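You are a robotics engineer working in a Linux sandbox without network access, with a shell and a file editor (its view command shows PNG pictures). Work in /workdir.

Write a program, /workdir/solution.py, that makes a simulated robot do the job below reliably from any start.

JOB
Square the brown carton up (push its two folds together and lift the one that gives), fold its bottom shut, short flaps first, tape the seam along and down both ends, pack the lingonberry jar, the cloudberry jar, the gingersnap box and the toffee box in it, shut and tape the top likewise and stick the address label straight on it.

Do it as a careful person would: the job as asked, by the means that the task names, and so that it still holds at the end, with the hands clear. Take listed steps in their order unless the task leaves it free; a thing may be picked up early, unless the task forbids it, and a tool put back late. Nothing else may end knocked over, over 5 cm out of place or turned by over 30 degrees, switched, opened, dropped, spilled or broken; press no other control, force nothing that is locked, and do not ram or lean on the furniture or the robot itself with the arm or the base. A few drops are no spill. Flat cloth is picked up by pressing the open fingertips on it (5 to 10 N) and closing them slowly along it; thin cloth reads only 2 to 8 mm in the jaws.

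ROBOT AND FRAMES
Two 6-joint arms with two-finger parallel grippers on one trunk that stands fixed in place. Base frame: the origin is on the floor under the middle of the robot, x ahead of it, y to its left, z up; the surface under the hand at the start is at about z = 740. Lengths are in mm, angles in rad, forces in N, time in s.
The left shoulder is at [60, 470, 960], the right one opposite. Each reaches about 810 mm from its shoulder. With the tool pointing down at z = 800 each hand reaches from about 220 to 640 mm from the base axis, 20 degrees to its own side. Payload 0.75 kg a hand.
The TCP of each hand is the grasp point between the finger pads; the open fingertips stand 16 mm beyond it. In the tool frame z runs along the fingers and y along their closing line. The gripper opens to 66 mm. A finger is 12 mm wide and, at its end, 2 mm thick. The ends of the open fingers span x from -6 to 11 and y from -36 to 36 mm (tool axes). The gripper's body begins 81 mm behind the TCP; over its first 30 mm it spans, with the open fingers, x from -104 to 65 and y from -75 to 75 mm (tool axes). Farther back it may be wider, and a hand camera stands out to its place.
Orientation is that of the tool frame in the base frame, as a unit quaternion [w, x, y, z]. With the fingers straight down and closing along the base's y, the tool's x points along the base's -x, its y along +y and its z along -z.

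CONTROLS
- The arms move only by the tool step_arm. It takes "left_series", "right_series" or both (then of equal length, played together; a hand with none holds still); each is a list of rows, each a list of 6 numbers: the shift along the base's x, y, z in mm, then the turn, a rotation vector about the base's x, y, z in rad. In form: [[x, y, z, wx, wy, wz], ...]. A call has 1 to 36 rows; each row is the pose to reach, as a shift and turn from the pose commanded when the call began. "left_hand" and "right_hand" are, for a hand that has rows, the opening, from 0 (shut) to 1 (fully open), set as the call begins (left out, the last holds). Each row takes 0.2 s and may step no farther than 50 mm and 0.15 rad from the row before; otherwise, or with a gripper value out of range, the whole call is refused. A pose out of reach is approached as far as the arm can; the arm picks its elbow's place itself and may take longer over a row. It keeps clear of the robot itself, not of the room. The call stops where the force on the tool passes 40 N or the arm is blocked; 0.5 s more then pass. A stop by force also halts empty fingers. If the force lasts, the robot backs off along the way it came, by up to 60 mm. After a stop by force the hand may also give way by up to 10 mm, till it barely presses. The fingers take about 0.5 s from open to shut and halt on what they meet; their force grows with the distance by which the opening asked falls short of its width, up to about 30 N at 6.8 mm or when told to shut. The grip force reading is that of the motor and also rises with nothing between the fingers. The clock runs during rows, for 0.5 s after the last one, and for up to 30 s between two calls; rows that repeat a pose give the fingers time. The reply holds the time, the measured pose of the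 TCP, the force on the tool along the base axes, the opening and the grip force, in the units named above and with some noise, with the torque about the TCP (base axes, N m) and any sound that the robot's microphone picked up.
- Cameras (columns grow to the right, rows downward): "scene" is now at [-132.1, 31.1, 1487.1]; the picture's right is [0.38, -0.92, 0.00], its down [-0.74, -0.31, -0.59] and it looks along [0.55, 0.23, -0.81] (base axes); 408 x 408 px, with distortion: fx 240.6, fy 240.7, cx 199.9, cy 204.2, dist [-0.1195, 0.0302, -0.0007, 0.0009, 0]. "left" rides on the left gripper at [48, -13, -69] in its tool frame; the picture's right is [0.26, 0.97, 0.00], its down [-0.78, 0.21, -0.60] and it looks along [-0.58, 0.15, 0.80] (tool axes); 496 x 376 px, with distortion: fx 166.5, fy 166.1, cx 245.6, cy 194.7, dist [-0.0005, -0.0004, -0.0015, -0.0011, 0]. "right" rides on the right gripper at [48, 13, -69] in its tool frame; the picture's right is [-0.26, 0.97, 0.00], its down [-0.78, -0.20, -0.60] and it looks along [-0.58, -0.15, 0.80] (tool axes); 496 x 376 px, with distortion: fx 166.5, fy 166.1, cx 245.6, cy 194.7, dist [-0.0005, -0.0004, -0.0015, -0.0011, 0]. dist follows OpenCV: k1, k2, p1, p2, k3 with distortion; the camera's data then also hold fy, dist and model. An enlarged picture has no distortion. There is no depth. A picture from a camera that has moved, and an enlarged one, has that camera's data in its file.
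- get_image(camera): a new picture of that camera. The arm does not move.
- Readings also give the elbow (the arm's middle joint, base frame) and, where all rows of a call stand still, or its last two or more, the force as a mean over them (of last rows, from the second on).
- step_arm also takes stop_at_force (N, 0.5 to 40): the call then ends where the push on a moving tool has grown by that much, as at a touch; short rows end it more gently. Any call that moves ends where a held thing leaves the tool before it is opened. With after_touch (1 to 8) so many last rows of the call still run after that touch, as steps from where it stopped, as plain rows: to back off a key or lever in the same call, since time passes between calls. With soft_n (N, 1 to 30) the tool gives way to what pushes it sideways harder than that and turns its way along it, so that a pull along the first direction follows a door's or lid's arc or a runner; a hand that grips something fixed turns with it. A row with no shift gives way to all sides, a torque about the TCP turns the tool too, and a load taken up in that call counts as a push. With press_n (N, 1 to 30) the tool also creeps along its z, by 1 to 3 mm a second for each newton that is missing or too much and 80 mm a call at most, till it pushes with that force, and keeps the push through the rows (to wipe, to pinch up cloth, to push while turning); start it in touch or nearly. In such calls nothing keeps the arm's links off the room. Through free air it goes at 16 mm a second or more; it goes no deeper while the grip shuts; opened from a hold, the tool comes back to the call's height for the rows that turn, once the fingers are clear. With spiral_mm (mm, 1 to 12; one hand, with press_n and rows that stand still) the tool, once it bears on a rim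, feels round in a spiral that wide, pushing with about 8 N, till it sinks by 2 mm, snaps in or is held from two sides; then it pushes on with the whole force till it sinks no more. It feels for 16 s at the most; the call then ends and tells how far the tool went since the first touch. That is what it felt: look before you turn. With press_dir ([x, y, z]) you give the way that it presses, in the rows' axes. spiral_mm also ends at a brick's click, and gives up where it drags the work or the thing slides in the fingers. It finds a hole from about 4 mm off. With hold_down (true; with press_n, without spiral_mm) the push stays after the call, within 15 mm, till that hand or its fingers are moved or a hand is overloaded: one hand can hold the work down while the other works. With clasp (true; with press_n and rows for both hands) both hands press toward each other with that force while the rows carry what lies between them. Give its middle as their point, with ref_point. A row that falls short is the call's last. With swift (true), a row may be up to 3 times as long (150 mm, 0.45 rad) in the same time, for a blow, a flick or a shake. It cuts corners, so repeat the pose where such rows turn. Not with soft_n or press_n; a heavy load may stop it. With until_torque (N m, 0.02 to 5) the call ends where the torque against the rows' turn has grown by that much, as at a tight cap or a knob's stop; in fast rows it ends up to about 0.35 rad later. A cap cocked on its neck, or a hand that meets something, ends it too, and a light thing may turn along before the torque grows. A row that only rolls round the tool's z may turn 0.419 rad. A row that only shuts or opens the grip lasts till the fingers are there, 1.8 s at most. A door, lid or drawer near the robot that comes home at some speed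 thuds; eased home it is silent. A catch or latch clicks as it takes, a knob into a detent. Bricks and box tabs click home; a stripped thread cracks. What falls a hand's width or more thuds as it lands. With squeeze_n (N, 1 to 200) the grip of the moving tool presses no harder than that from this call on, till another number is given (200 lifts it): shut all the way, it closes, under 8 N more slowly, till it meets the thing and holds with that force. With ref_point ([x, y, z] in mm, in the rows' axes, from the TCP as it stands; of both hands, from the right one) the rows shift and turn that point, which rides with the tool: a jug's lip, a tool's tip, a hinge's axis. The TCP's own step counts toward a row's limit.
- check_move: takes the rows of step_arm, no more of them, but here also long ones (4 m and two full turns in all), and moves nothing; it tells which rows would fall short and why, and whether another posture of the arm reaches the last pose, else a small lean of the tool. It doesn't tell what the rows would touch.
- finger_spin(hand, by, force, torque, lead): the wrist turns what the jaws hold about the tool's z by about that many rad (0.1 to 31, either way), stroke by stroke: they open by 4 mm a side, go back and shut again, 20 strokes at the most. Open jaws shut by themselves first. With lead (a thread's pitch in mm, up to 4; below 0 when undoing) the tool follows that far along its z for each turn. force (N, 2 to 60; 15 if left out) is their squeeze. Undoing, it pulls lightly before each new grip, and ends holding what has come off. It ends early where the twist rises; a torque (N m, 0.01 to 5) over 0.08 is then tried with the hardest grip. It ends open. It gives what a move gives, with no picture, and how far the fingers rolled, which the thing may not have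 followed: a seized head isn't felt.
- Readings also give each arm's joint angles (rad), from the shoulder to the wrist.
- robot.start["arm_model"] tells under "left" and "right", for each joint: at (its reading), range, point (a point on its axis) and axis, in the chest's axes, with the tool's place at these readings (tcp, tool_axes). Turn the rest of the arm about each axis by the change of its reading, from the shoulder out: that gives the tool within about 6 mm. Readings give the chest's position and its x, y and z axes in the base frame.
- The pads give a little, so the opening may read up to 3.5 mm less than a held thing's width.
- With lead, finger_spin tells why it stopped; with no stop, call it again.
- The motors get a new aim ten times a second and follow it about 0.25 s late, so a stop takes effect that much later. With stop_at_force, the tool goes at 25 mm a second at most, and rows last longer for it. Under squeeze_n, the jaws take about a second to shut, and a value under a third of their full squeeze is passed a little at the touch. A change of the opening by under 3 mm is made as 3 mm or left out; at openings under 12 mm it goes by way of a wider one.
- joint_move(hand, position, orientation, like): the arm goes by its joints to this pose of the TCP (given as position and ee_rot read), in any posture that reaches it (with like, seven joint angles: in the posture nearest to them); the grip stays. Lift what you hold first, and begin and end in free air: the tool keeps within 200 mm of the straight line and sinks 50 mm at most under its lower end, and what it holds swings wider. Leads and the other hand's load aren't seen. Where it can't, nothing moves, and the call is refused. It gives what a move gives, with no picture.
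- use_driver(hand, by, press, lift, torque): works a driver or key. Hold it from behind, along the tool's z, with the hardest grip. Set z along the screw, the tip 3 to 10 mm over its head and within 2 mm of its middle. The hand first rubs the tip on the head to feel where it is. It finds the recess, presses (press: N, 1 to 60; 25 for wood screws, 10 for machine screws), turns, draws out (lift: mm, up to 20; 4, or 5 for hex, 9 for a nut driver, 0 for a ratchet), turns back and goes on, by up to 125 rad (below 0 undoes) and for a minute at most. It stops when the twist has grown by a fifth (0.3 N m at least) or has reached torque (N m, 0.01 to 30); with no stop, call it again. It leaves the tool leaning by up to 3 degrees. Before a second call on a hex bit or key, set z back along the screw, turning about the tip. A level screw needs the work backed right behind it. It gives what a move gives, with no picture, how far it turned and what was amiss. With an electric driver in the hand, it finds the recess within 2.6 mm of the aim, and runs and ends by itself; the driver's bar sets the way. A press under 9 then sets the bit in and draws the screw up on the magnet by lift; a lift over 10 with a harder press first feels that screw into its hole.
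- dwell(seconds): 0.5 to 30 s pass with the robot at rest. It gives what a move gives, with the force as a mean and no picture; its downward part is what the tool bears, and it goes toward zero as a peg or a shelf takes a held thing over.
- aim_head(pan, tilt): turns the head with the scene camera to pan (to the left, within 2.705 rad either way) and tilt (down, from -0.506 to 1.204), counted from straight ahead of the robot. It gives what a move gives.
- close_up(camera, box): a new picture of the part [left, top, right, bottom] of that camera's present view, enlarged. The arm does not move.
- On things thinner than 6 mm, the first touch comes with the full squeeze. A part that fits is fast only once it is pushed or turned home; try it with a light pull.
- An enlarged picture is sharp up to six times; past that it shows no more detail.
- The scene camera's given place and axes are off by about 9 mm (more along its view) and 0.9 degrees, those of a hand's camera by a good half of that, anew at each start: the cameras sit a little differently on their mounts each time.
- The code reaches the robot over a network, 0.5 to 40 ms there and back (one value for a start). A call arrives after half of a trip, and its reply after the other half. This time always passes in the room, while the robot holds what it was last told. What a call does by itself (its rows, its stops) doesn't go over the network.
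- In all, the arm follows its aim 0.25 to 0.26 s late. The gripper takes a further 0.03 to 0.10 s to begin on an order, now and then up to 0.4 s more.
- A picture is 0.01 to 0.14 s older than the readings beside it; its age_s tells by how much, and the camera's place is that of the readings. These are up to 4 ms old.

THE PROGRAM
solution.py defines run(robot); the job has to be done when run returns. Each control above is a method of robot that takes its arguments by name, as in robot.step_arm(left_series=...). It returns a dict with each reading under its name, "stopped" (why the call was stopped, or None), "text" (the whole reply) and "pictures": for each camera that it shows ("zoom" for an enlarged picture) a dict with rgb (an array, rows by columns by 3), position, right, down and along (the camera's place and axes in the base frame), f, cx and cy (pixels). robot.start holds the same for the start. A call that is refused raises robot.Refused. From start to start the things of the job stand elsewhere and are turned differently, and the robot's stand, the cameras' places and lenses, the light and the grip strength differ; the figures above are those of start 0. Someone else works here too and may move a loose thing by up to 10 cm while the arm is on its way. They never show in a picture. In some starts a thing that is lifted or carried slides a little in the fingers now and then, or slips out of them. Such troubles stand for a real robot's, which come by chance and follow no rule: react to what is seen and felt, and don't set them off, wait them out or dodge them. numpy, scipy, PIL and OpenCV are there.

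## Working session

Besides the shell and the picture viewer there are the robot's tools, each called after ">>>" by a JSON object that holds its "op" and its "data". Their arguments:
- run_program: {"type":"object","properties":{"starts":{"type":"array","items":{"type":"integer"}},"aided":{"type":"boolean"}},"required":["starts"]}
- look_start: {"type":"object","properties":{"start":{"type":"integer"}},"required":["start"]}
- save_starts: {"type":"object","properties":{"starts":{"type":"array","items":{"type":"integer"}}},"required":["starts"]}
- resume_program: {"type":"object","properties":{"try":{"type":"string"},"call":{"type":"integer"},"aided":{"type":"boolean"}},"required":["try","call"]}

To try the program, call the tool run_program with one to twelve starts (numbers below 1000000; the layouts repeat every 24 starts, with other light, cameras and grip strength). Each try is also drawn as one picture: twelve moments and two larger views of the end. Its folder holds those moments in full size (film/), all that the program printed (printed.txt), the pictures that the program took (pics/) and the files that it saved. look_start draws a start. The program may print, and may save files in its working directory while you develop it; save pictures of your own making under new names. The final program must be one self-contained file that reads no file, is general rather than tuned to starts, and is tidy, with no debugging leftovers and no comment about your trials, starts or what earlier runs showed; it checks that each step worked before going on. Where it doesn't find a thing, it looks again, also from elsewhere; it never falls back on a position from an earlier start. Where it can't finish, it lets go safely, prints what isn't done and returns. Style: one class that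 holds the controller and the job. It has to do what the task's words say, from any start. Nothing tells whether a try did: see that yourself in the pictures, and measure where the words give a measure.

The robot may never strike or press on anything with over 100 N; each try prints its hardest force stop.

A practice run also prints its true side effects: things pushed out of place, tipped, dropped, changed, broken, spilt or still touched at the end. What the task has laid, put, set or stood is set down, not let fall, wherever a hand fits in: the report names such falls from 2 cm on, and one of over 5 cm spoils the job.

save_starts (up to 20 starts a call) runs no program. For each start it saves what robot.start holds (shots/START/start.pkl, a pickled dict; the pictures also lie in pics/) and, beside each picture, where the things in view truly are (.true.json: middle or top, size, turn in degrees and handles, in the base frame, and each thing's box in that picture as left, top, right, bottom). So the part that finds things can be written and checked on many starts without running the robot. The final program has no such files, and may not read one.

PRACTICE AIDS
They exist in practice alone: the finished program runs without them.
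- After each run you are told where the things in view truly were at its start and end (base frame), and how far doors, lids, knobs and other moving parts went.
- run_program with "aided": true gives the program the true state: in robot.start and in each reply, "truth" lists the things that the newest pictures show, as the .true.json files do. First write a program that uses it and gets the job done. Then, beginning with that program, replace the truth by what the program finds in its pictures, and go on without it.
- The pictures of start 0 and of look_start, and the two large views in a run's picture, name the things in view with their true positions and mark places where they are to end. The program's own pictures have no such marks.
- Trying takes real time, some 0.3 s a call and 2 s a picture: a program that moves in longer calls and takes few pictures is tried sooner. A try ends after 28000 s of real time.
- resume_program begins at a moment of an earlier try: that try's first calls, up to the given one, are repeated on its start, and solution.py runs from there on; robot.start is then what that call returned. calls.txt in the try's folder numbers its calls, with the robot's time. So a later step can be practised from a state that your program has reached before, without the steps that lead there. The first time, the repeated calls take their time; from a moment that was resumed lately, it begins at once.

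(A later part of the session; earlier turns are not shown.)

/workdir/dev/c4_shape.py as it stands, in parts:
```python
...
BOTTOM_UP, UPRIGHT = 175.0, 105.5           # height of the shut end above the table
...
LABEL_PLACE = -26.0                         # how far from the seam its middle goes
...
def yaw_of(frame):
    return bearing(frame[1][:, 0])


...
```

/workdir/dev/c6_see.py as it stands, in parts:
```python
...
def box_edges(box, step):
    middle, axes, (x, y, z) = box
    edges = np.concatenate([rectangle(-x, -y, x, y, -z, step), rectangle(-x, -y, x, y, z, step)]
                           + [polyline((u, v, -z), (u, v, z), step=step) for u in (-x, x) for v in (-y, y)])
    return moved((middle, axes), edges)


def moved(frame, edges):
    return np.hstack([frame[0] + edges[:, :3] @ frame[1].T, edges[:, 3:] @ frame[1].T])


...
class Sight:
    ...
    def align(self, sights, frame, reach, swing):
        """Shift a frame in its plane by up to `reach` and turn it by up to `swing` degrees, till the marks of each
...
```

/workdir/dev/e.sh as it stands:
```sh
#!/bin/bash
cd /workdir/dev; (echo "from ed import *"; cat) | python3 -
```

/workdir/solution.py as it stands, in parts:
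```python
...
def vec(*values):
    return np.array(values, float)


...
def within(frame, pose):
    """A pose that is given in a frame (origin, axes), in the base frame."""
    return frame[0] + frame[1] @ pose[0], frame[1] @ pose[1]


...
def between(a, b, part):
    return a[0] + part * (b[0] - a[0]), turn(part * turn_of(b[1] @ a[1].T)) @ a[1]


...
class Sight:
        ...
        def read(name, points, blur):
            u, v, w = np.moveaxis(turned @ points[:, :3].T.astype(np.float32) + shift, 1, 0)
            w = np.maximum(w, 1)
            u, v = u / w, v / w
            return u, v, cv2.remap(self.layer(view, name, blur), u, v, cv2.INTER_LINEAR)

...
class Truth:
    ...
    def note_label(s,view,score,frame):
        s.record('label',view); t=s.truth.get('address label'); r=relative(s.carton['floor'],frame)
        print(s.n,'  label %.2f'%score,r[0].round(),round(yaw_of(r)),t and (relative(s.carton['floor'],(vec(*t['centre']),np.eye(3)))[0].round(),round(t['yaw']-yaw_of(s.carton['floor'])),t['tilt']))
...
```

View /workdir/pics/m.png

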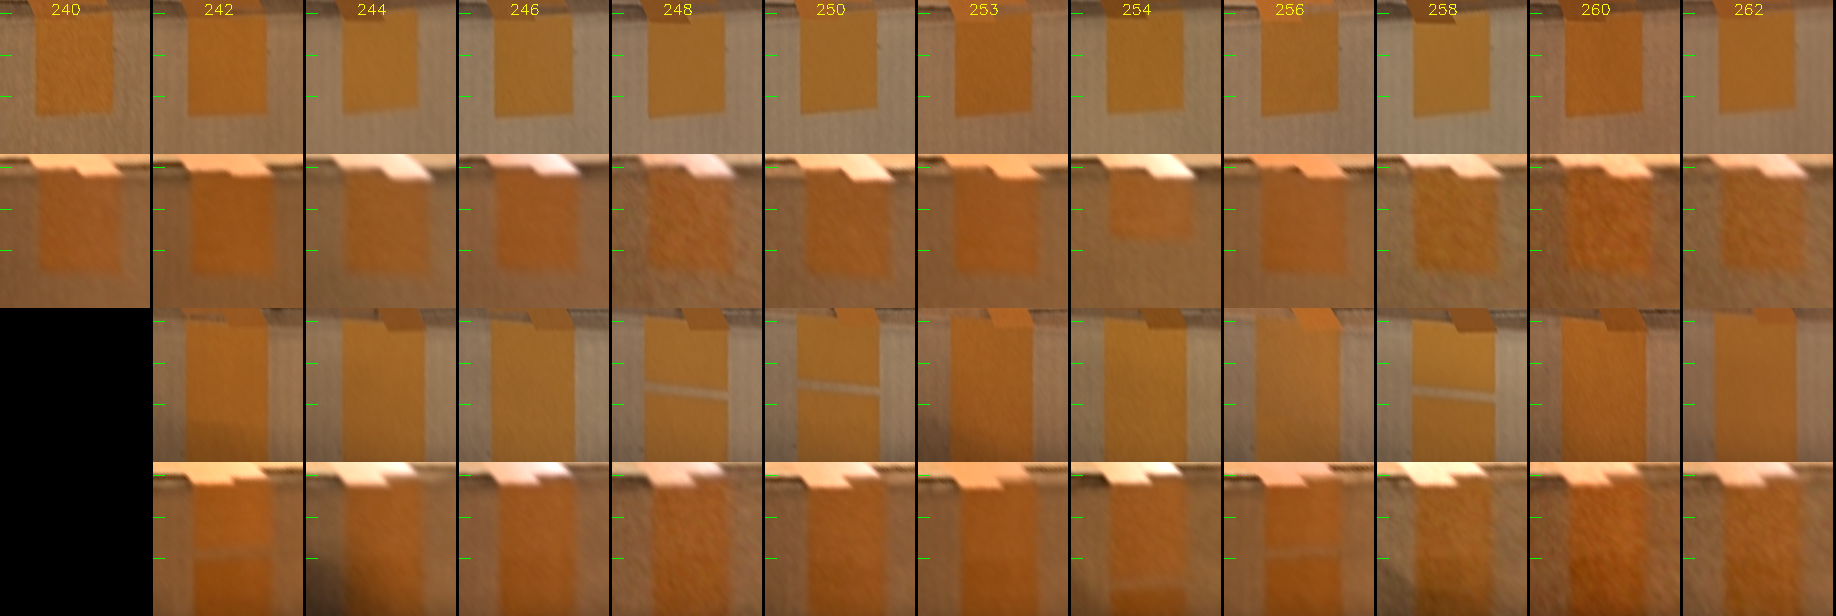

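```bash
cd /workdir/dev; python3 final.py; cat > chk.py <<'EOF'
import ast,re,collections,builtins
src=open('/workdir/solution.py').read(); t=ast.parse(src)
names=collections.Counter()
for n in ast.walk(t):
    if isinstance(n,ast.Name) and isinstance(n.ctx,ast.Load): names[n.id]+=1
    if isinstance(n,ast.Attribute) and isinstance(n.ctx,ast.Load): names[n.attr]+=1
for n in ast.walk(t):
    if isinstance(n,ast.FunctionDef):
        if not names[n.name] and n.name not in('run','__init__'): print('unused def',n.name)
        used={m.id for m in ast.walk(n) if isinstance(m,ast.Name) and isinstance(m.ctx,ast.Load)}
        for a in n.args.args+n.args.kwonlyargs:
            if a.arg not in used and a.arg!='self': print('unused arg',n.name,a.arg)
        for m in ast.walk(n):
            if isinstance(m,ast.Name) and isinstance(m.ctx,ast.Store) and m.id not in used and m.id!='_': print('unused var',n.name,m.id)
    if isinstance(n,ast.Attribute) and isinstance(n.ctx,ast.Store) and not names[n.attr]: print('unused attr',n.attr)
    if isinstance(n,(ast.Import,ast.ImportFrom)):
        for a in n.names:
            if not names[(a.asname or a.name).split('.')[0]]: print('unused import',a.name)
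defined=set(dir(builtins))
for n in ast.walk(t):
    if isinstance(n,ast.Name) and isinstance(n.ctx,ast.Store): defined.add(n.id)
    if isinstance(n,(ast.FunctionDef,ast.ClassDef)): defined.add(n.name)
    if isinstance(n,ast.arg): defined.add(n.arg)
    if isinstance(n,ast.ExceptHandler) and n.name: defined.add(n.name)
    if isinstance(n,(ast.Import,ast.ImportFrom)): defined|={(a.asname or a.name).split('.')[0] for a in n.names}
for n in ast.walk(t):
    if isinstance(n,ast.Name) and n.id not in defined: print('undefined',n.id)
cls=[n for n in t.body if isinstance(n,ast.ClassDef)]; print([c.name for c in cls])
for body in (t.body,cls[0].body):
    for n in body:
        if isinstance(n,ast.Assign):
            for m in ast.walk(n):
                if isinstance(m,ast.Name) and isinstance(m.ctx,ast.Store) and not names[m.id]: print('unused const',m.id)
attrs={n.attr for n in ast.walk(t) if isinstance(n,ast.Attribute) and isinstance(n.ctx,ast.Store)}|{n.name for n in cls[0].body if isinstance(n,ast.FunctionDef)}|{m.id for n in cls[0].body if isinstance(n,ast.Assign) for m in ast.walk(n) if isinstance(m,ast.Name)}
for n in ast.walk(t):
    if isinstance(n,ast.Attribute) and isinstance(n.value,ast.Name) and n.value.id=='self' and n.attr not in attrs: print('no attr',n.attr)
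d=collections.Counter(n.name for n in cls[0].body if isinstance(n,ast.FunctionDef)); print('dups',[k for k,v in d.items() if v>1])
print('longest',max(map(len,src.splitlines())), 'prints',src.count('print('))
for i,l in enumerate(src.splitlines(),1):
    if re.search(r'truth|pickle|open\(|debug|TODO|note|trial|\brun \d|start \d|aided|layout',l): print(i,l[:160])
EOF
python3 chk.py; grep -n "#" ../solution.py | grep -v "# ---" | cut -c1-190
```

```text
2873 lines
unused def box_edges
unused var squaring_place x
unused var find_label frame
['CartonPacker']
dups []
longest 168 prints 3
28:TIP = 16.0                                  # fingertips beyond the TCP
29:TOE, HEEL = (-0.5, 0, TIP), (10.0, 0, TIP)  # the corners of their ends; the heel is on the camera's side
290:LONG, SHORT = (0, 2), (1, 3)                # the flaps by their sides
291:END = 103.5                                 # from the carton's middle to the outside of an end wall
292:BOTTOM_UP, UPRIGHT = 175.0, 105.5           # height of the shut end above the table
294:FIRST, LAST = 158.0, -168.0                 # where the roller begins and ends on the carton's outline
295:SPLAYED = vec(-58, 0, -58, 0)                # where the flaps rest while the carton is packed
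296:ASTRIDE = 58.0                              # the opening of the hand that folds the bottom's first long flap
297:CLASPING = {'left': 0, 'right': 40}          # the openings of the hands that clasp the carton
298:HOLDING = 40.0                              # the opening of the hand that holds the taped flaps down, clear of the creases
299:TAPING = {'left': 1, 'right': -1}           # the sides to which the wrists are bent
300:FLAT = 12.0                                 # the lean up to which the carton counts as flat
301:DIPS = (75, 60, 48, 88)                     # at which the left hand may take an item
302:ROLLS = (0, 9, -9, 18, -18, 25, -25)        # how far it may be rolled to reach a box; it can lift one at the first three
303:GAPE = 12.0                                 # how much wider than an item the hand opens
304:HANDLE = 22.0                               # the width of the tape gun's handle
306:LABEL_PLACE = -26.0                         # how far from the seam its middle goes
307:LABEL_PINCH = 14.0                          # how far the fingertips reach onto it
308:GUN_HEIGHT = 29.0                           # of its middle plane when it lies on its side
311:GUN_PINCH = (vec(-38, -18, -4), tool(180))  # the hand on the handle, its camera toward the nose
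415:# Colours as logarithms beside the table's wood: lightness, red over green and green over blue, and how far they may stray.
420:GLARE = 249         # pixel values from here up may have been cut off
421:# The height of each thing's frame above the table, and the turns in which it is sought.
575:    SAG = vec(0, -3.9, -1.8, -12, -3, 0) / 1000           # rad for each N m of the arm's weight
576:    RUB = vec(2.4, 9.0, 8.3, 2.8, 4.1, 3.1) / 1000        # rad that a joint trails its command
577:    GIVE = vec(5.5, 4.2, 2.6, 11, 9, 60) / 1000           # rad for each N m of a load
578:    RUB_LOADED = vec(0, 1.5, 0, 0, 0, 0) / 1000           # and more for each N m
586:    PINCH = GUN_PINCH[0], rx(90)        # the gun can slide and swivel in this plane between the jaws
842:        edges = rims(avoid)                                 # a sheet may pass between the points on the arm
846:        if hand == 'right' and self.grasp and held:         # the gun would swivel in a steep hand, above all with its nose up
1026:    # Poses are in the carton's floor frame: x along it to the right, y away from the robot, z up from the table.
2249:        self.slack['left'] *= 0.3       # its joints' friction holds the left hand, and would add to the force that is read
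2292:            self.set_thing('gun', self.places.get('gun', gun))      # its own place has to stay free
2591:        with contextlib.suppress(RuntimeError):       # how far down the tape has come is seen afterwards
2810:        level = 83 if top == BOTTOM_UP and self.tries['fold_short_flaps', top] < 3 else 62      # a steeper one jams the long flap
2852:                for name in ITEMS:      # the items may lie otherwise now, and may need passing on afresh
```

```bash
cd /workdir/dev; grep -n "box_edges" *.py | cut -c1-120; sed -n 30,40p c6_see.py; sed -n 532,550p c4_shape.py; sed -n 198,256p c8_look.py; sed -n 1,40p ../solution.py; grep -n "import" ../solution.py
```

```text
c6_see.py:33:def box_edges(box, step):
merged_check.py:446:def box_edges(box, step):
    return np.array([(x + radius * cos(a), y + radius * sin(a), z, -sin(a), cos(a), 0) for a in np.arange(count) * 360 / count])


def box_edges(box, step):
    middle, axes, (x, y, z) = box
    edges = np.concatenate([rectangle(-x, -y, x, y, -z, step), rectangle(-x, -y, x, y, z, step)]
                           + [polyline((u, v, -z), (u, v, z), step=step) for u in (-x, x) for v in (-y, y)])
    return moved((middle, axes), edges)


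def moved(frame, edges):
    def squaring_place(self, flat):
        """Where there is room to square the flat carton up, best also to stand it up, and how far to shove it."""
        x, y = within(flat['floor'], (vec(70, 0, 0), np.eye(3)))[0][:2]
        yaw = yaw_of(flat['floor'])
        moves = sorted(itertools.product(range(310, 491, 20), range(-160, 161, 20), {-90, -80, -70, -100, yaw}),
                       key=lambda m: math.hypot(m[0] - 440, m[1], 2 * (m[2] - yaw), 2 * (m[2] + 80)))
        places = [flat] + [lying_carton(u - 70 * cos(w), y + v - 70 * sin(w), w, flat['lean']) for u, v, w in moves]
        tests = [lambda c, b: self.sliding_room(flat, c[0]),
                 lambda c, b: self.room_for(self.square_ways(*c), 0, b),
                 lambda c, b: np.inf if c[0] is flat else self.room_for(self.drag_ways(flat, c[0]), 66, b),
                 lambda c, b: self.foot_room(squared(*c), [squared(*c, 25)['frame']]),
                 lambda c, b: self.standing_place(squared(*c, 60), BOTTOM_UP, b)[0],
                 lambda c, b: self.standing_place(squared(*c, 15), BOTTOM_UP, b)[0]]
        best = self.best_of(((c, shove) for c in places if c['floor'][0][0] > 400 for shove in (45, 0, 80)), tests, 7, 4)
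        if best[1] is None:
            tests[-2:] = [lambda c, b: max(place(squared(*c), BOTTOM_UP, b)[0] for place in (self.standing_place, self.turning_place))]
            best = self.best_of(((c, shove) for c in places for shove in (45, 0, 80)), tests, 6, -8)
        return best

        return self.shows_tape(view, right) or self.tries['tape', top] > 1

    def is_packed(self, name, view):
        """Whether an item that was let go in the carton shows there, or else nowhere outside it."""
        score = self.seek(view, name, self.things[name], 30)[0]
        self.note_packed(name, score)
        if score < 0.35:
            with contextlib.suppress(Failed):
                self.see(name)
        return (np.abs(relative(self.carton['floor'], self.things[name])[0][:2]) < (100, 70)).all()

    def feeder_is_bare(self):
        label = self.things['label']
        view = self.look(label[0], 300)
        white = sample(view, self.layer(view, 'white', 2), moved(label, rectangle(-34, -25, 34, 53, 0))).mean()
        self.note_feeder(view, white)
        return white < 0.45

    def see_label_slip(self, key):
        """How far the label's pinched end has shifted and turned in the left hand's fingers."""
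        def edges(values):
            return moved(within(frame, (values[:3], rz(values[3]) @ rx(values[4]))), hanging_label(20 + values[5], 21 + values[6]))

        end = carrier(self.pose('left'), self.label_grasp(*key))
        view, values = self.look(end[0] + 40 * end[1][:, 0], 400), np.zeros(7)
        (_, frame), roll = max(((self.align([(view, (moved((np.zeros(3), rx(a)), hanging_label(20, 21)), {}))], end, 7, 22), a)
                                for a in (0, -6, 6, 12)), key=lambda found: found[0][0])
        values[4] = roll
        for size in (1.0, 0.6):
            score, more = self.polish([(view, slice(None))], lambda v: edges(values + v), size * vec(3, 3, 1.5, 3, 4, 4, 5), 0.3)
            values = values + more
        slip = relative(end, within(frame, (values[:3], rz(values[3]))))
        self.note_slip(view, score, slip, values)
        return (slip[0][1], yaw_of(slip)) if score > 0.6 else (0.0, 0.0)

    def find_label(self):
        view = self.look(self.carton['frame'][0], 380)
        marks = rectangle(-57, -38, 57, 38, 0, 8), {'white': rectangle(-53, -34, 53, 34, 0, 20)}
        score, frame = self.align([(view, marks)], within(self.carton['floor'], (vec(0, LABEL_PLACE, UPRIGHT), np.eye(3))), 45, 30)
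        self.note_label(view, score, frame)
        return score > 0.45

    def take_stock(self):
        """After a mishap: see where everything is now, and plan anew round what has moved."""
        before = {**self.things, 'carton': self.carton['floor']}
        top, others, flaps = self.carton['top'], self.aimed_at, ()
        if top is None and not self.taped:
            others = others + leaning(self.carton)
        elif top is not None and top not in self.taped:
            others, flaps = others + [self.with_flaps(0, LONG), self.with_flaps(48, LONG), self.with_flaps(90, LONG + SHORT)], LONG + SHORT
        self.see_carton(*others, flaps=flaps)
        for name in ('gun', 'label', *self.unpacked()):
            with contextlib.suppress(Failed):
                self.see(name)
        if self.tries['tape', top] and top not in self.taped and self.carton['top'] == top and self.is_taped():
            self.taped.add(top)
        for name, frame in {**self.things, 'carton': self.carton['floor']}.items():
            if np.linalg.norm(frame[0] - before[name][0]) > 15:
                self.places = {k: v for k, v in self.places.items() if k == 'gun' or (k != 'flat' and name == 'carton')}
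"""Square a carton up, tape its bottom, pack it, tape its top and label it, with a two-armed robot.

The program calibrates the arms and the cameras on the table's wood, and then, over and over, looks at the carton,
takes the step that it needs next and checks what came of it. Lengths are in mm. Joint angles and rotation vectors
are in rad, all other angles in degrees. A pose or frame is a pair (position, axes), and a box is (middle, axes, half size).
"""
import collections
import contextlib
import itertools
import math

import cv2
import numpy as np
from scipy.optimize import least_squares
from scipy.spatial.transform import Rotation

HANDS = ('left', 'right')
SIDE = {'left': -1, 'right': 1}
OTHER = {'left': 'right', 'right': 'left'}
TABLE = 740.0
ITEMS = ('gingersnap box', 'toffee box', 'lingonberry jar', 'cloudberry jar')
UP = np.array([0.0, 0.0, 1.0])
DOWN = np.diag([-1.0, 1.0, -1.0])
FLANGE = np.array([[0.0, 0.0, 1.0], [0.0, 1.0, 0.0], [-1.0, 0.0, 0.0]])
JOINT_RANGE = np.array([[-3.054, 3.054], [-1.815, 1.221], [0.035, 3.106],
                        [-3.054, 3.054], [-1.832, 2.199], [-3.054, 3.054]])
RIM = np.array([(x / 5, 0, z / 2) for x in range(-5, 6) for z in range(-2, 3) if abs(x) == 5 or abs(z) == 2])
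TIP = 16.0                                  # fingertips beyond the TCP
TOE, HEEL = (-0.5, 0, TIP), (10.0, 0, TIP)  # the corners of their ends; the heel is on the camera's side


def for_both(value):
    return value if isinstance(value, dict) else dict.fromkeys(HANDS, value)


def vec(*values):
    return np.array(values, float)


def unit(v):
7:import collections
8:import contextlib
9:import itertools
10:import math
12:import cv2
13:import numpy as np
14:from scipy.optimize import least_squares
15:from scipy.spatial.transform import Rotation
```

```bash
cd /workdir/dev; ./e.sh <<'EOF'
between('c6_see.py', 'def box_edges(box, step):', 'def moved(frame, edges):', '')
sub('c4_shape.py', "        x, y = within(flat['floor'], (vec(70, 0, 0), np.eye(3)))[0][:2]\n        yaw = yaw_of(flat['floor'])\n        moves", "        y, yaw = within(flat['floor'], (vec(70, 0, 0), np.eye(3)))[0][1], yaw_of(flat['floor'])\n        moves")
sub('c8_look.py', """        score, frame = self.align([(view, marks)], within(self.carton['floor'], (vec(0, LABEL_PLACE, UPRIGHT), np.eye(3))), 45, 30)
        self.note_label(view, score, frame)
        return score > 0.45""", """        found = self.align([(view, marks)], within(self.carton['floor'], (vec(0, LABEL_PLACE, UPRIGHT), np.eye(3))), 45, 30)
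        self.note_label(view, *found)
        return found[0] > 0.45""")
EOF
sed -n 26,40p c6_see.py; python3 final.py; python3 chk.py; cp ../solution.py /workdir/dev/final_v2.py
```

```text
    return polyline((x0, y0, z), (x1, y0, z), (x1, y1, z), (x0, y1, z), (x0, y0, z), step=step)


def circle(x, y, z, radius, count=20):
    return np.array([(x + radius * cos(a), y + radius * sin(a), z, -sin(a), cos(a), 0) for a in np.arange(count) * 360 / count])


def moved(frame, edges):
    return np.hstack([frame[0] + edges[:, :3] @ frame[1].T, edges[:, 3:] @ frame[1].T])


def hidden(eye, points, boxes):
    """Which points lie behind boxes, seen from the eye."""
    behind = np.zeros(len(points), bool)
    for middle, axes, half in boxes:
2865 lines
['CartonPacker']
dups []
longest 168 prints 3
```

>>> {"op": "run_program", "data": {"starts": [265,267,269,271,273,275,276,279,281,283,285,287]}}

```text
start 265: the program ran to its end; ended at 1394 s after 739 calls; force stops 0; side effects: none; picture: runs/133_start265/film.png
truly, at the start (base frame, mm): brown carton middle [383.0, -115.0, 742.0], turned -77.0 degrees; lingonberry jar middle [315.0, 186.0, 781.0], turned 110.0 degrees; brown carton inside top [340.0, -125.0, 813.0], turned -77.0 degrees; cloudberry jar middle [277.0, 290.0, 781.0], turned 110.0 degrees; gingersnap box middle [397.0, 216.0, 768.0], turned 110.0 degrees; toffee box middle [359.0, 320.0, 765.0], turned 110.0 degrees; address label middle [506.0, 215.0, 815.0], turned -88.0 degrees; brown carton left wall middle [377.0, -86.0, 748.0], turned to 2.0 degrees (shut 90.0, open 0.0); brown carton left bottom flap middle [296.0, -104.0, 748.0], turned to 0.0 degrees (shut 90.0, open 0.0); brown carton left top flap middle [457.0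, -67.0, 748.0], turned to 0.0 degrees (shut 90.0, open 0.0); brown carton front bottom flap middle [299.0, -134.0, 742.0], turned to 0.0 degrees (shut 90.0, open 0.0); brown carton front top flap middle [467.0, -95.0, 742.0], turned to 0.0 degrees (shut 90.0, open 0.0); brown carton back wall middle [415.0, -251.0, 751.0], turned to 178.0 degrees (shut 90.0, open 0.0); preserve board middle [336.0, 253.0, 744.0], turned 110.0 degrees; brown carton back bottom flap middle [331.0, -271.0, 751.0], turned to 0.0 degrees (shut 90.0, open 0.0); brown carton back top flap middle [499.0, -232.0, 751.0], turned to 0.0 degrees (shut 90.0, open 0.0)
truly, at the end (base frame, mm): brown carton middle [414.0, -86.0, 792.0], turned -54.0 degrees; cloudberry jar middle [337.0, -148.0, 776.0], turned 177.0 degrees; address label middle [334.0, -142.0, 845.0], turned -144.0 degrees; blue tape gun middle [393.0, -447.0, 769.0], turned 15.0 degrees; brown carton right top flap middle [396.0, -185.0, 839.0], turned to 89.9 degrees (shut 90.0, open 0.0); brown carton right wall middle [418.0, -213.0, 792.0], turned to 87.6 degrees (shut 90.0, open 0.0); brown carton back top flap middle [331.0, -154.0, 843.0], turned to 90.3 degrees (shut 90.0, open 0.0); preserve board middle [336.0, 253.0, 744.0], turned 110.0 degrees; brown carton back wall middle [302.0, -175.0, 792.0], turned to 92.4 degrees (shut 90.0, open 0.0)
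truly, parts that move: brown carton left wall turns from 90 (shut) to 0 (open) degrees: 2 at the start, 2 to 135.1 on the way, 87.6 at the end; brown carton left bottom flap turns from 90 (shut) to 0 (open) degrees: 0 at the start, -3.7 to 151.7 on the way, 89.7 at the end; brown carton left top flap turns from 90 (shut) to 0 (open) degrees: 0 at the start, 0 to 133.6 on the way, 89.9 at the end; brown carton front bottom flap turns from 90 (shut) to 0 (open) degrees: 0 at the start, -1.7 to 90.4 on the way, 90 at the end; brown carton front top flap turns from 90 (shut) to 0 (open) degrees: 0 at the start, -105.4 to 90.8 on the way, 90.2 at the end; brown carton back wall turns from 90 (shut) to 0 (open) degrees: 178 at the start, 45 to 178 on the way, 92.4 at the end; brown carton back bottom flap turns from 90 (shut) to 0 (open) degrees: 0 at the start, -1.5 to 90.4 on the way, 90 at the end; brown carton back top flap turns from 90 (shut) to 0 (open) degrees: 0 at the start, -112.6 to 90.4 on the way, 90.3 at the end
The carton is packed, taped and labelled.

start 267: the program ran to its end; ended at 1171 s after 585 calls; force stops 0; side effects: none; picture: runs/133_start267/film.png
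truly, at the start (base frame, mm): lingonberry jar middle [386.0, 222.0, 781.0], turned -89.0 degrees; brown carton inside top [365.0, -94.0, 813.0], turned -109.0 degrees; cloudberry jar middle [388.0, 112.0, 781.0], turned -89.0 degrees; gingersnap box middle [299.0, 220.0, 768.0], turned -89.0 degrees; toffee box middle [301.0, 110.0, 765.0], turned -89.0 degrees; address label middle [518.0, 107.0, 815.0], turned -86.0 degrees; brown carton left bottom flap middle [339.0, -54.0, 748.0], turned to 0.0 degrees (shut 90.0, open 0.0); brown carton front bottom flap middle [325.0, -81.0, 742.0], turned to 0.0 degrees (shut 90.0, open 0.0); brown carton left wall middle [417.0, -80.0, 748.0], turned to 2.0 degrees (shut 90.0, open 0.0); brown carton back bottom flap middle [280.0, -213.0, 751.0], turned to 0.0 degrees (shut 90.0, open 0.0); brown carton back wall middle [361.0, -241.0, 751.0], turned to 178.0 degrees (shut 90.0, open 0.0); brown carton left top flap middle [495.0, -107.0, 748.0], turned to 0.0 degrees (shut 90.0, open 0.0); brown carton front top flap middle [488.0, -137.0, 742.0], turned to 0.0 degrees (shut 90.0, open 0.0); brown carton back top flap middle [443.0, -269.0, 751.0], turned to 0.0 degrees (shut 90.0, open 0.0); preserve board middle [345.0, 166.0, 744.0], turned -89.0 degrees; label feeder middle [544.0, 108.0, 777.0], turned -86.0 degrees
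truly, at the end (base frame, mm): brown carton middle [390.0, -75.0, 792.0], turned -57.0 degrees; lingonberry jar middle [316.0, -128.0, 776.0], turned -86.0 degrees; address label middle [301.0, -124.0, 845.0], turned -148.0 degrees; blue tape gun middle [430.0, -457.0, 769.0], turned 12.0 degrees; brown carton right top flap middle [366.0, -173.0, 839.0], turned to 89.9 degrees (shut 90.0, open 0.0); brown carton right wall middle [386.0, -202.0, 792.0], turned to 87.9 degrees (shut 90.0, open 0.0)
truly, parts that move: brown carton left bottom flap turns from 90 (shut) to 0 (open) degrees: 0 at the start, 0 to 150.6 on the way, 89.7 at the end; brown carton front bottom flap turns from 90 (shut) to 0 (open) degrees: 0 at the start, -1.5 to 90.5 on the way, 90 at the end; brown carton left wall turns from 90 (shut) to 0 (open) degrees: 2 at the start, 2 to 135.1 on the way, 87.9 at the end; brown carton back bottom flap turns from 90 (shut) to 0 (open) degrees: 0 at the start, -1.5 to 90.6 on the way, 90 at the end; brown carton back wall turns from 90 (shut) to 0 (open) degrees: 178 at the start, 45 to 178 on the way, 92.1 at the end; brown carton left top flap turns from 90 (shut) to 0 (open) degrees: 0 at the start, 0 to 131.3 on the way, 89.9 at the end; brown carton front top flap turns from 90 (shut) to 0 (open) degrees: 0 at the start, -105.9 to 90.8 on the way, 90.2 at the end; brown carton back top flap turns from 90 (shut) to 0 (open) degrees: 0 at the start, -111.2 to 90.4 on the way, 90.2 at the end
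The carton is packed, taped and labelled.

start 269: the program ran to its end; ended at 1706 s after 1087 calls; force stops 0; side effects: parcel cloudberry was dropped, not set down; picture: runs/133_start269/film.png
truly, at the start (base frame, mm): brown carton middle [440.0, -160.0, 742.0], turned -99.0 degrees; lingonberry jar middle [428.0, 331.0, 781.0], turned -86.0 degrees; brown carton inside top [396.0, -153.0, 813.0], turned -99.0 degrees; cloudberry jar middle [436.0, 221.0, 781.0], turned -86.0 degrees; gingersnap box middle [342.0, 325.0, 768.0], turned -86.0 degrees; toffee box middle [349.0, 215.0, 765.0], turned -86.0 degrees; address label middle [534.0, 130.0, 815.0], turned -90.0 degrees; preserve board middle [390.0, 273.0, 744.0], turned -86.0 degrees; brown carton left bottom flap middle [363.0, -117.0, 748.0], turned to 0.0 degrees (shut 90.0, open 0.0); brown carton front bottom flap middle [355.0, -147.0, 742.0], turned to 0.0 degrees (shut 90.0, open 0.0); brown carton left wall middle [445.0, -130.0, 748.0], turned to 2.0 degrees (shut 90.0, open 0.0); label feeder middle [560.0, 130.0, 777.0], turned -90.0 degrees; brown carton back bottom flap middle [334.0, -285.0, 751.0], turned to 0.0 degrees (shut 90.0, open 0.0); brown carton back wall middle [419.0, -298.0, 751.0], turned to 178.0 degrees (shut 90.0, open 0.0); brown carton left top flap middle [526.0, -142.0, 748.0], turned to 0.0 degrees (shut 90.0, open 0.0); brown carton front top flap middle [526.0, -173.0, 742.0], turned to 0.0 degrees (shut 90.0, open 0.0)
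truly, at the end (base frame, mm): brown carton middle [419.0, -95.0, 792.0], turned -52.0 degrees; lingonberry jar middle [388.0, -121.0, 777.0], turned 108.0 degrees; brown carton inside top [362.0, -140.0, 748.0], turned -52.0 degrees; gingersnap box middle [330.0, -87.0, 767.0], turned 40.0 degrees; toffee box middle [387.0, -192.0, 765.0], turned -146.0 degrees; address label middle [534.0, 130.0, 815.0], turned -90.0 degrees; blue tape gun middle [427.0, -509.0, 769.0], turned 5.0 degrees; brown carton right top flap middle [427.0, -222.0, 875.0], turned to -0.9 degrees (shut 90.0, open 0.0); brown carton back top flap middle [283.0, -207.0, 858.0], turned to -64.4 degrees (shut 90.0, open 0.0); preserve board middle [390.0, 273.0, 744.0], turned -86.0 degrees; brown carton right wall middle [426.0, -221.0, 792.0], turned to 88.6 degrees (shut 90.0, open 0.0); brown carton back wall middle [308.0, -187.0, 792.0], turned to 91.4 degrees (shut 90.0, open 0.0)
truly, parts that move: brown carton left bottom flap turns from 90 (shut) to 0 (open) degrees: 0 at the start, -2.4 to 147 on the way, 89.9 at the end; brown carton front bottom flap turns from 90 (shut) to 0 (open) degrees: 0 at the start, -1.5 to 90.5 on the way, 90.2 at the end; brown carton left wall turns from 90 (shut) to 0 (open) degrees: 2 at the start, 2 to 135.1 on the way, 88.6 at the end; brown carton back bottom flap turns from 90 (shut) to 0 (open) degrees: 0 at the start, -1.8 to 90.6 on the way, 90.1 at the end; brown carton back wall turns from 90 (shut) to 0 (open) degrees: 178 at the start, 45 to 178 on the way, 91.4 at the end; brown carton left top flap turns from 90 (shut) to 0 (open) degrees: 0 at the start, 0 to 0.9 on the way, 0.9 at the end; brown carton front top flap turns from 90 (shut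) to 0 (open) degrees: 0 at the start, -101.8 to 1.8 on the way, -57.9 at the end; brown carton back top flap turns from 90 (shut) to 0 (open) degrees: 0 at the start, -112.2 to 2.8 on the way, -64.4 at the end
Mishap: the cloudberry jar has slipped out.
Mishap: the cloudberry jar is not to be seen.
Mishap: there is no room to stand the cloudberry jar up.
Mishap: the cloudberry jar is not to be seen.
Mishap: the cloudberry jar is not to be seen.
Mishap: the cloudberry jar is not to be seen.
Mishap: the cloudberry jar is not to be seen.
Mishap: the cloudberry jar is not to be seen.
Mishap: the cloudberry jar is not to be seen.
Mishap: the cloudberry jar is not to be seen.
Mishap: the cloudberry jar is not to be seen.
Not done: pack the cloudberry jar, shut and tape the top, stick the label on.

start 271: the program ran to its end; ended at 1217 s after 619 calls; force stops 1, the hardest at 40 N; side effects: none; picture: runs/133_start271/film.png
truly, at the start (base frame, mm): brown carton middle [352.0, -208.0, 742.0], turned -103.0 degrees; lingonberry jar middle [360.0, 133.0, 781.0], turned -94.0 degrees; brown carton inside top [309.0, -198.0, 813.0], turned -103.0 degrees; cloudberry jar middle [352.0, 23.0, 781.0], turned -94.0 degrees; gingersnap box middle [273.0, 139.0, 768.0], turned -94.0 degrees; toffee box middle [265.0, 29.0, 765.0], turned -94.0 degrees; address label middle [467.0, 62.0, 815.0], turned -88.0 degrees; brown carton left wall middle [359.0, -179.0, 748.0], turned to 2.0 degrees (shut 90.0, open 0.0); brown carton left top flap middle [439.0, -196.0, 748.0], turned to 0.0 degrees (shut 90.0, open 0.0); brown carton left bottom flap middle [278.0, -161.0, 748.0], turned to 0.0 degrees (shut 90.0, open 0.0); brown carton front top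 flap middle [437.0, -227.0, 742.0], turned to 0.0 degrees (shut 90.0, open 0.0); preserve board middle [314.0, 81.0, 744.0], turned -94.0 degrees; brown carton front bottom flap middle [268.0, -189.0, 742.0], turned to 0.0 degrees (shut 90.0, open 0.0); brown carton back wall middle [322.0, -344.0, 751.0], turned to 178.0 degrees (shut 90.0, open 0.0); label feeder middle [493.0, 63.0, 777.0], turned -88.0 degrees; brown carton back top flap middle [406.0, -363.0, 751.0], turned to 0.0 degrees (shut 90.0, open 0.0)
truly, at the end (base frame, mm): brown carton middle [406.0, -103.0, 792.0], turned -57.0 degrees; lingonberry jar middle [321.0, -164.0, 776.0], turned 8.0 degrees; address label middle [325.0, -157.0, 845.0], turned -147.0 degrees; blue tape gun middle [377.0, -583.0, 769.0], turned 9.0 degrees; brown carton right top flap middle [383.0, -201.0, 839.0], turned to 90.0 degrees (shut 90.0, open 0.0); brown carton right wall middle [403.0, -230.0, 792.0], turned to 87.6 degrees (shut 90.0, open 0.0); brown carton back top flap middle [319.0, -167.0, 843.0], turned to 90.3 degrees (shut 90.0, open 0.0); brown carton back wall middle [289.0, -186.0, 792.0], turned to 92.4 degrees (shut 90.0, open 0.0)
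truly, parts that move: brown carton left wall turns from 90 (shut) to 0 (open) degrees: 2 at the start, 2 to 135 on the way, 87.6 at the end; brown carton left top flap turns from 90 (shut) to 0 (open) degrees: 0 at the start, 0 to 135.9 on the way, 90 at the end; brown carton left bottom flap turns from 90 (shut) to 0 (open) degrees: 0 at the start, 0 to 154.7 on the way, 89.7 at the end; brown carton front top flap turns from 90 (shut) to 0 (open) degrees: 0 at the start, -109.4 to 90.8 on the way, 90.2 at the end; brown carton front bottom flap turns from 90 (shut) to 0 (open) degrees: 0 at the start, 0 to 90.5 on the way, 90 at the end; brown carton back wall turns from 90 (shut) to 0 (open) degrees: 178 at the start, 45 to 178 on the way, 92.4 at the end; brown carton back top flap turns from 90 (shut) to 0 (open) degrees: 0 at the start, -112.5 to 90.4 on the way, 90.3 at the end; brown carton back bottom flap turns from 90 (shut) to 0 (open) degrees: 0 at the start, -1.2 to 90.6 on the way, 90 at the end
Mishap: the tape does not take.
The carton is packed, taped and labelled.

start 273: the program ran to its end; ended at 1141 s after 603 calls; force stops 0; side effects: none; picture: runs/133_start273/film.png
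truly, at the start (base frame, mm): brown carton middle [360.0, -170.0, 742.0], turned -90.0 degrees; lingonberry jar middle [289.0, 81.0, 781.0], turned 88.0 degrees; brown carton inside top [315.0, -170.0, 813.0], turned -90.0 degrees; cloudberry jar middle [293.0, 191.0, 781.0], turned 88.0 degrees; gingersnap box middle [376.0, 78.0, 768.0], turned 88.0 degrees; toffee box middle [380.0, 188.0, 765.0], turned 88.0 degrees; address label middle [484.0, 130.0, 815.0], turned -90.0 degrees; brown carton left wall middle [360.0, -140.0, 748.0], turned to 2.0 degrees (shut 90.0, open 0.0); brown carton left bottom flap middle [278.0, -140.0, 748.0], turned to 0.0 degrees (shut 90.0, open 0.0); label feeder middle [510.0, 130.0, 777.0], turned -90.0 degrees; preserve board middle [333.0, 135.0, 744.0], turned 88.0 degrees; brown carton front bottom flap middle [274.0, -170.0, 742.0], turned to 0.0 degrees (shut 90.0, open 0.0); brown carton left top flap middle [442.0, -140.0, 748.0], turned to 0.0 degrees (shut 90.0, open 0.0); brown carton front top flap middle [446.0, -170.0, 742.0], turned to 0.0 degrees (shut 90.0, open 0.0); brown carton back wall middle [360.0, -310.0, 751.0], turned to 178.0 degrees (shut 90.0, open 0.0); brown carton back bottom flap middle [274.0, -310.0, 751.0], turned to 0.0 degrees (shut 90.0, open 0.0)
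truly, at the end (base frame, mm): brown carton middle [417.0, -82.0, 792.0], turned -54.0 degrees; lingonberry jar middle [339.0, -144.0, 776.0], turned 146.0 degrees; address label middle [336.0, -138.0, 845.0], turned -142.0 degrees; blue tape gun middle [376.0, -508.0, 769.0], turned 5.0 degrees; brown carton right top flap middle [399.0, -180.0, 839.0], turned to 89.9 degrees (shut 90.0, open 0.0); brown carton right wall middle [420.0, -208.0, 792.0], turned to 88.8 degrees (shut 90.0, open 0.0); brown carton back top flap middle [331.0, -149.0, 843.0], turned to 90.2 degrees (shut 90.0, open 0.0)
truly, parts that move: brown carton left wall turns from 90 (shut) to 0 (open) degrees: 2 at the start, 2 to 135.1 on the way, 88.8 at the end; brown carton left bottom flap turns from 90 (shut) to 0 (open) degrees: 0 at the start, -0.1 to 149.4 on the way, 89.7 at the end; brown carton front bottom flap turns from 90 (shut) to 0 (open) degrees: 0 at the start, -3.9 to 90.7 on the way, 90 at the end; brown carton left top flap turns from 90 (shut) to 0 (open) degrees: 0 at the start, 0 to 133.3 on the way, 89.9 at the end; brown carton front top flap turns from 90 (shut) to 0 (open) degrees: 0 at the start, -101.5 to 91.1 on the way, 90.2 at the end; brown carton back wall turns from 90 (shut) to 0 (open) degrees: 178 at the start, 45 to 178 on the way, 91.2 at the end; brown carton back bottom flap turns from 90 (shut) to 0 (open) degrees: 0 at the start, -1.8 to 90.9 on the way, 90 at the end; brown carton back top flap turns from 90 (shut) to 0 (open) degrees: 0 at the start, -109.7 to 90.6 on the way, 90.2 at the end
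The carton is packed, taped and labelled.

start 275: the program ran to its end; ended at 482 s after 306 calls; force stops 2, the hardest at 59 N; side effects: none; picture: runs/133_start275/film.png
truly, at the start (base frame, mm): brown carton middle [335.0, -137.0, 742.0], turned -113.0 degrees; lingonberry jar middle [312.0, 190.0, 781.0], turned -89.0 degrees; brown carton inside top [294.0, -120.0, 813.0], turned -113.0 degrees; cloudberry jar middle [314.0, 80.0, 781.0], turned -89.0 degrees; gingersnap box middle [225.0, 189.0, 768.0], turned -89.0 degrees; toffee box middle [227.0, 79.0, 765.0], turned -89.0 degrees; address label middle [427.0, 140.0, 815.0], turned -93.0 degrees; label feeder middle [452.0, 138.0, 777.0], turned -93.0 degrees; preserve board middle [271.0, 134.0, 744.0], turned -89.0 degrees; brown carton left bottom flap middle [271.0, -77.0, 748.0], turned to 0.0 degrees (shut 90.0, open 0.0); brown carton front bottom flap middle [255.0, -103.0, 742.0], turned to 0.0 degrees (shut 90.0, open 0.0); brown carton left wall middle [346.0, -109.0, 748.0], turned to 2.0 degrees (shut 90.0, open 0.0); brown carton left top flap middle [422.0, -141.0, 748.0], turned to 0.0 degrees (shut 90.0, open 0.0); brown carton back bottom flap middle [201.0, -232.0, 751.0], turned to 0.0 degrees (shut 90.0, open 0.0); brown carton front top flap middle [414.0, -171.0, 742.0], turned to 0.0 degrees (shut 90.0, open 0.0); brown carton back wall middle [280.0, -266.0, 751.0], turned to 178.0 degrees (shut 90.0, open 0.0)
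truly, at the end (base frame, mm): brown carton middle [411.0, -133.0, 742.0], turned -109.0 degrees; lingonberry jar middle [313.0, 199.0, 781.0], turned -86.0 degrees; brown carton inside top [369.0, -118.0, 813.0], turned -109.0 degrees; cloudberry jar middle [320.0, 89.0, 781.0], turned -86.0 degrees; gingersnap box middle [226.0, 193.0, 768.0], turned -86.0 degrees; toffee box middle [233.0, 83.0, 765.0], turned -86.0 degrees; address label middle [426.0, 141.0, 815.0], turned -93.0 degrees; blue tape gun middle [375.0, -537.0, 769.0], turned 11.0 degrees; brown carton right wall middle [355.0, -290.0, 764.0], turned to 18.8 degrees (shut 90.0, open 0.0); brown carton back wall middle [367.0, -257.0, 791.0], turned to 161.2 degrees (shut 90.0, open 0.0); brown carton right top flap middle [433.0, -317.0, 764.0], turned to 0.1 degrees (shut 90.0, open 0.0); brown carton back top flap middle [448.0, -286.0, 790.0], turned to 0.3 degrees (shut 90.0, open 0.0); brown carton right bottom flap middle [278.0, -262.0, 764.0], turned to -0.2 degrees (shut 90.0, open 0.0); brown carton back bottom flap middle [285.0, -229.0, 791.0], turned to 0.0 degrees (shut 90.0, open 0.0); yellow t-shirt middle [557.0, -669.0, 781.0], its own corners (two of the hem, then the upper outer ends) [[561.0, -733.0, 745.0], [561.0, -680.0, 745.0], [660.0, -649.0, 745.0], [481.0, -726.0, 745.0]], the middle of its top edge [568.0, -604.0, 746.0], 18% lying open
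truly, parts that move: brown carton left bottom flap turns from 90 (shut) to 0 (open) degrees: 0 at the start, 0 to 0 on the way, 0 at the end; brown carton front bottom flap turns from 90 (shut) to 0 (open) degrees: 0 at the start, 0 to 1.1 on the way, 1.1 at the end; brown carton left wall turns from 90 (shut) to 0 (open) degrees: 2 at the start, 2 to 58.9 on the way, 18.8 at the end; brown carton left top flap turns from 90 (shut) to 0 (open) degrees: 0 at the start, 0 to 0 on the way, 0 at the end; brown carton back bottom flap turns from 90 (shut) to 0 (open) degrees: 0 at the start, 0 to 0 on the way, 0 at the end; brown carton front top flap turns from 90 (shut) to 0 (open) degrees: 0 at the start, 0 to 0.2 on the way, 0.1 at the end; brown carton back wall turns from 90 (shut) to 0 (open) degrees: 178 at the start, 121.1 to 178 on the way, 161.2 at the end; brown carton back top flap turns from 90 (shut) to 0 (open) degrees: 0 at the start, 0 to 0.3 on the way, 0.3 at the end
Not done: square the carton up, shut and tape the bottom, pack the gingersnap box, pack the toffee box, pack the lingonberry jar, pack the cloudberry jar, shut and tape the top, stick the label on.

start 276: the program ran to its end; ended at 1383 s after 690 calls; force stops 0; side effects: none; picture: runs/133_start276/film.png
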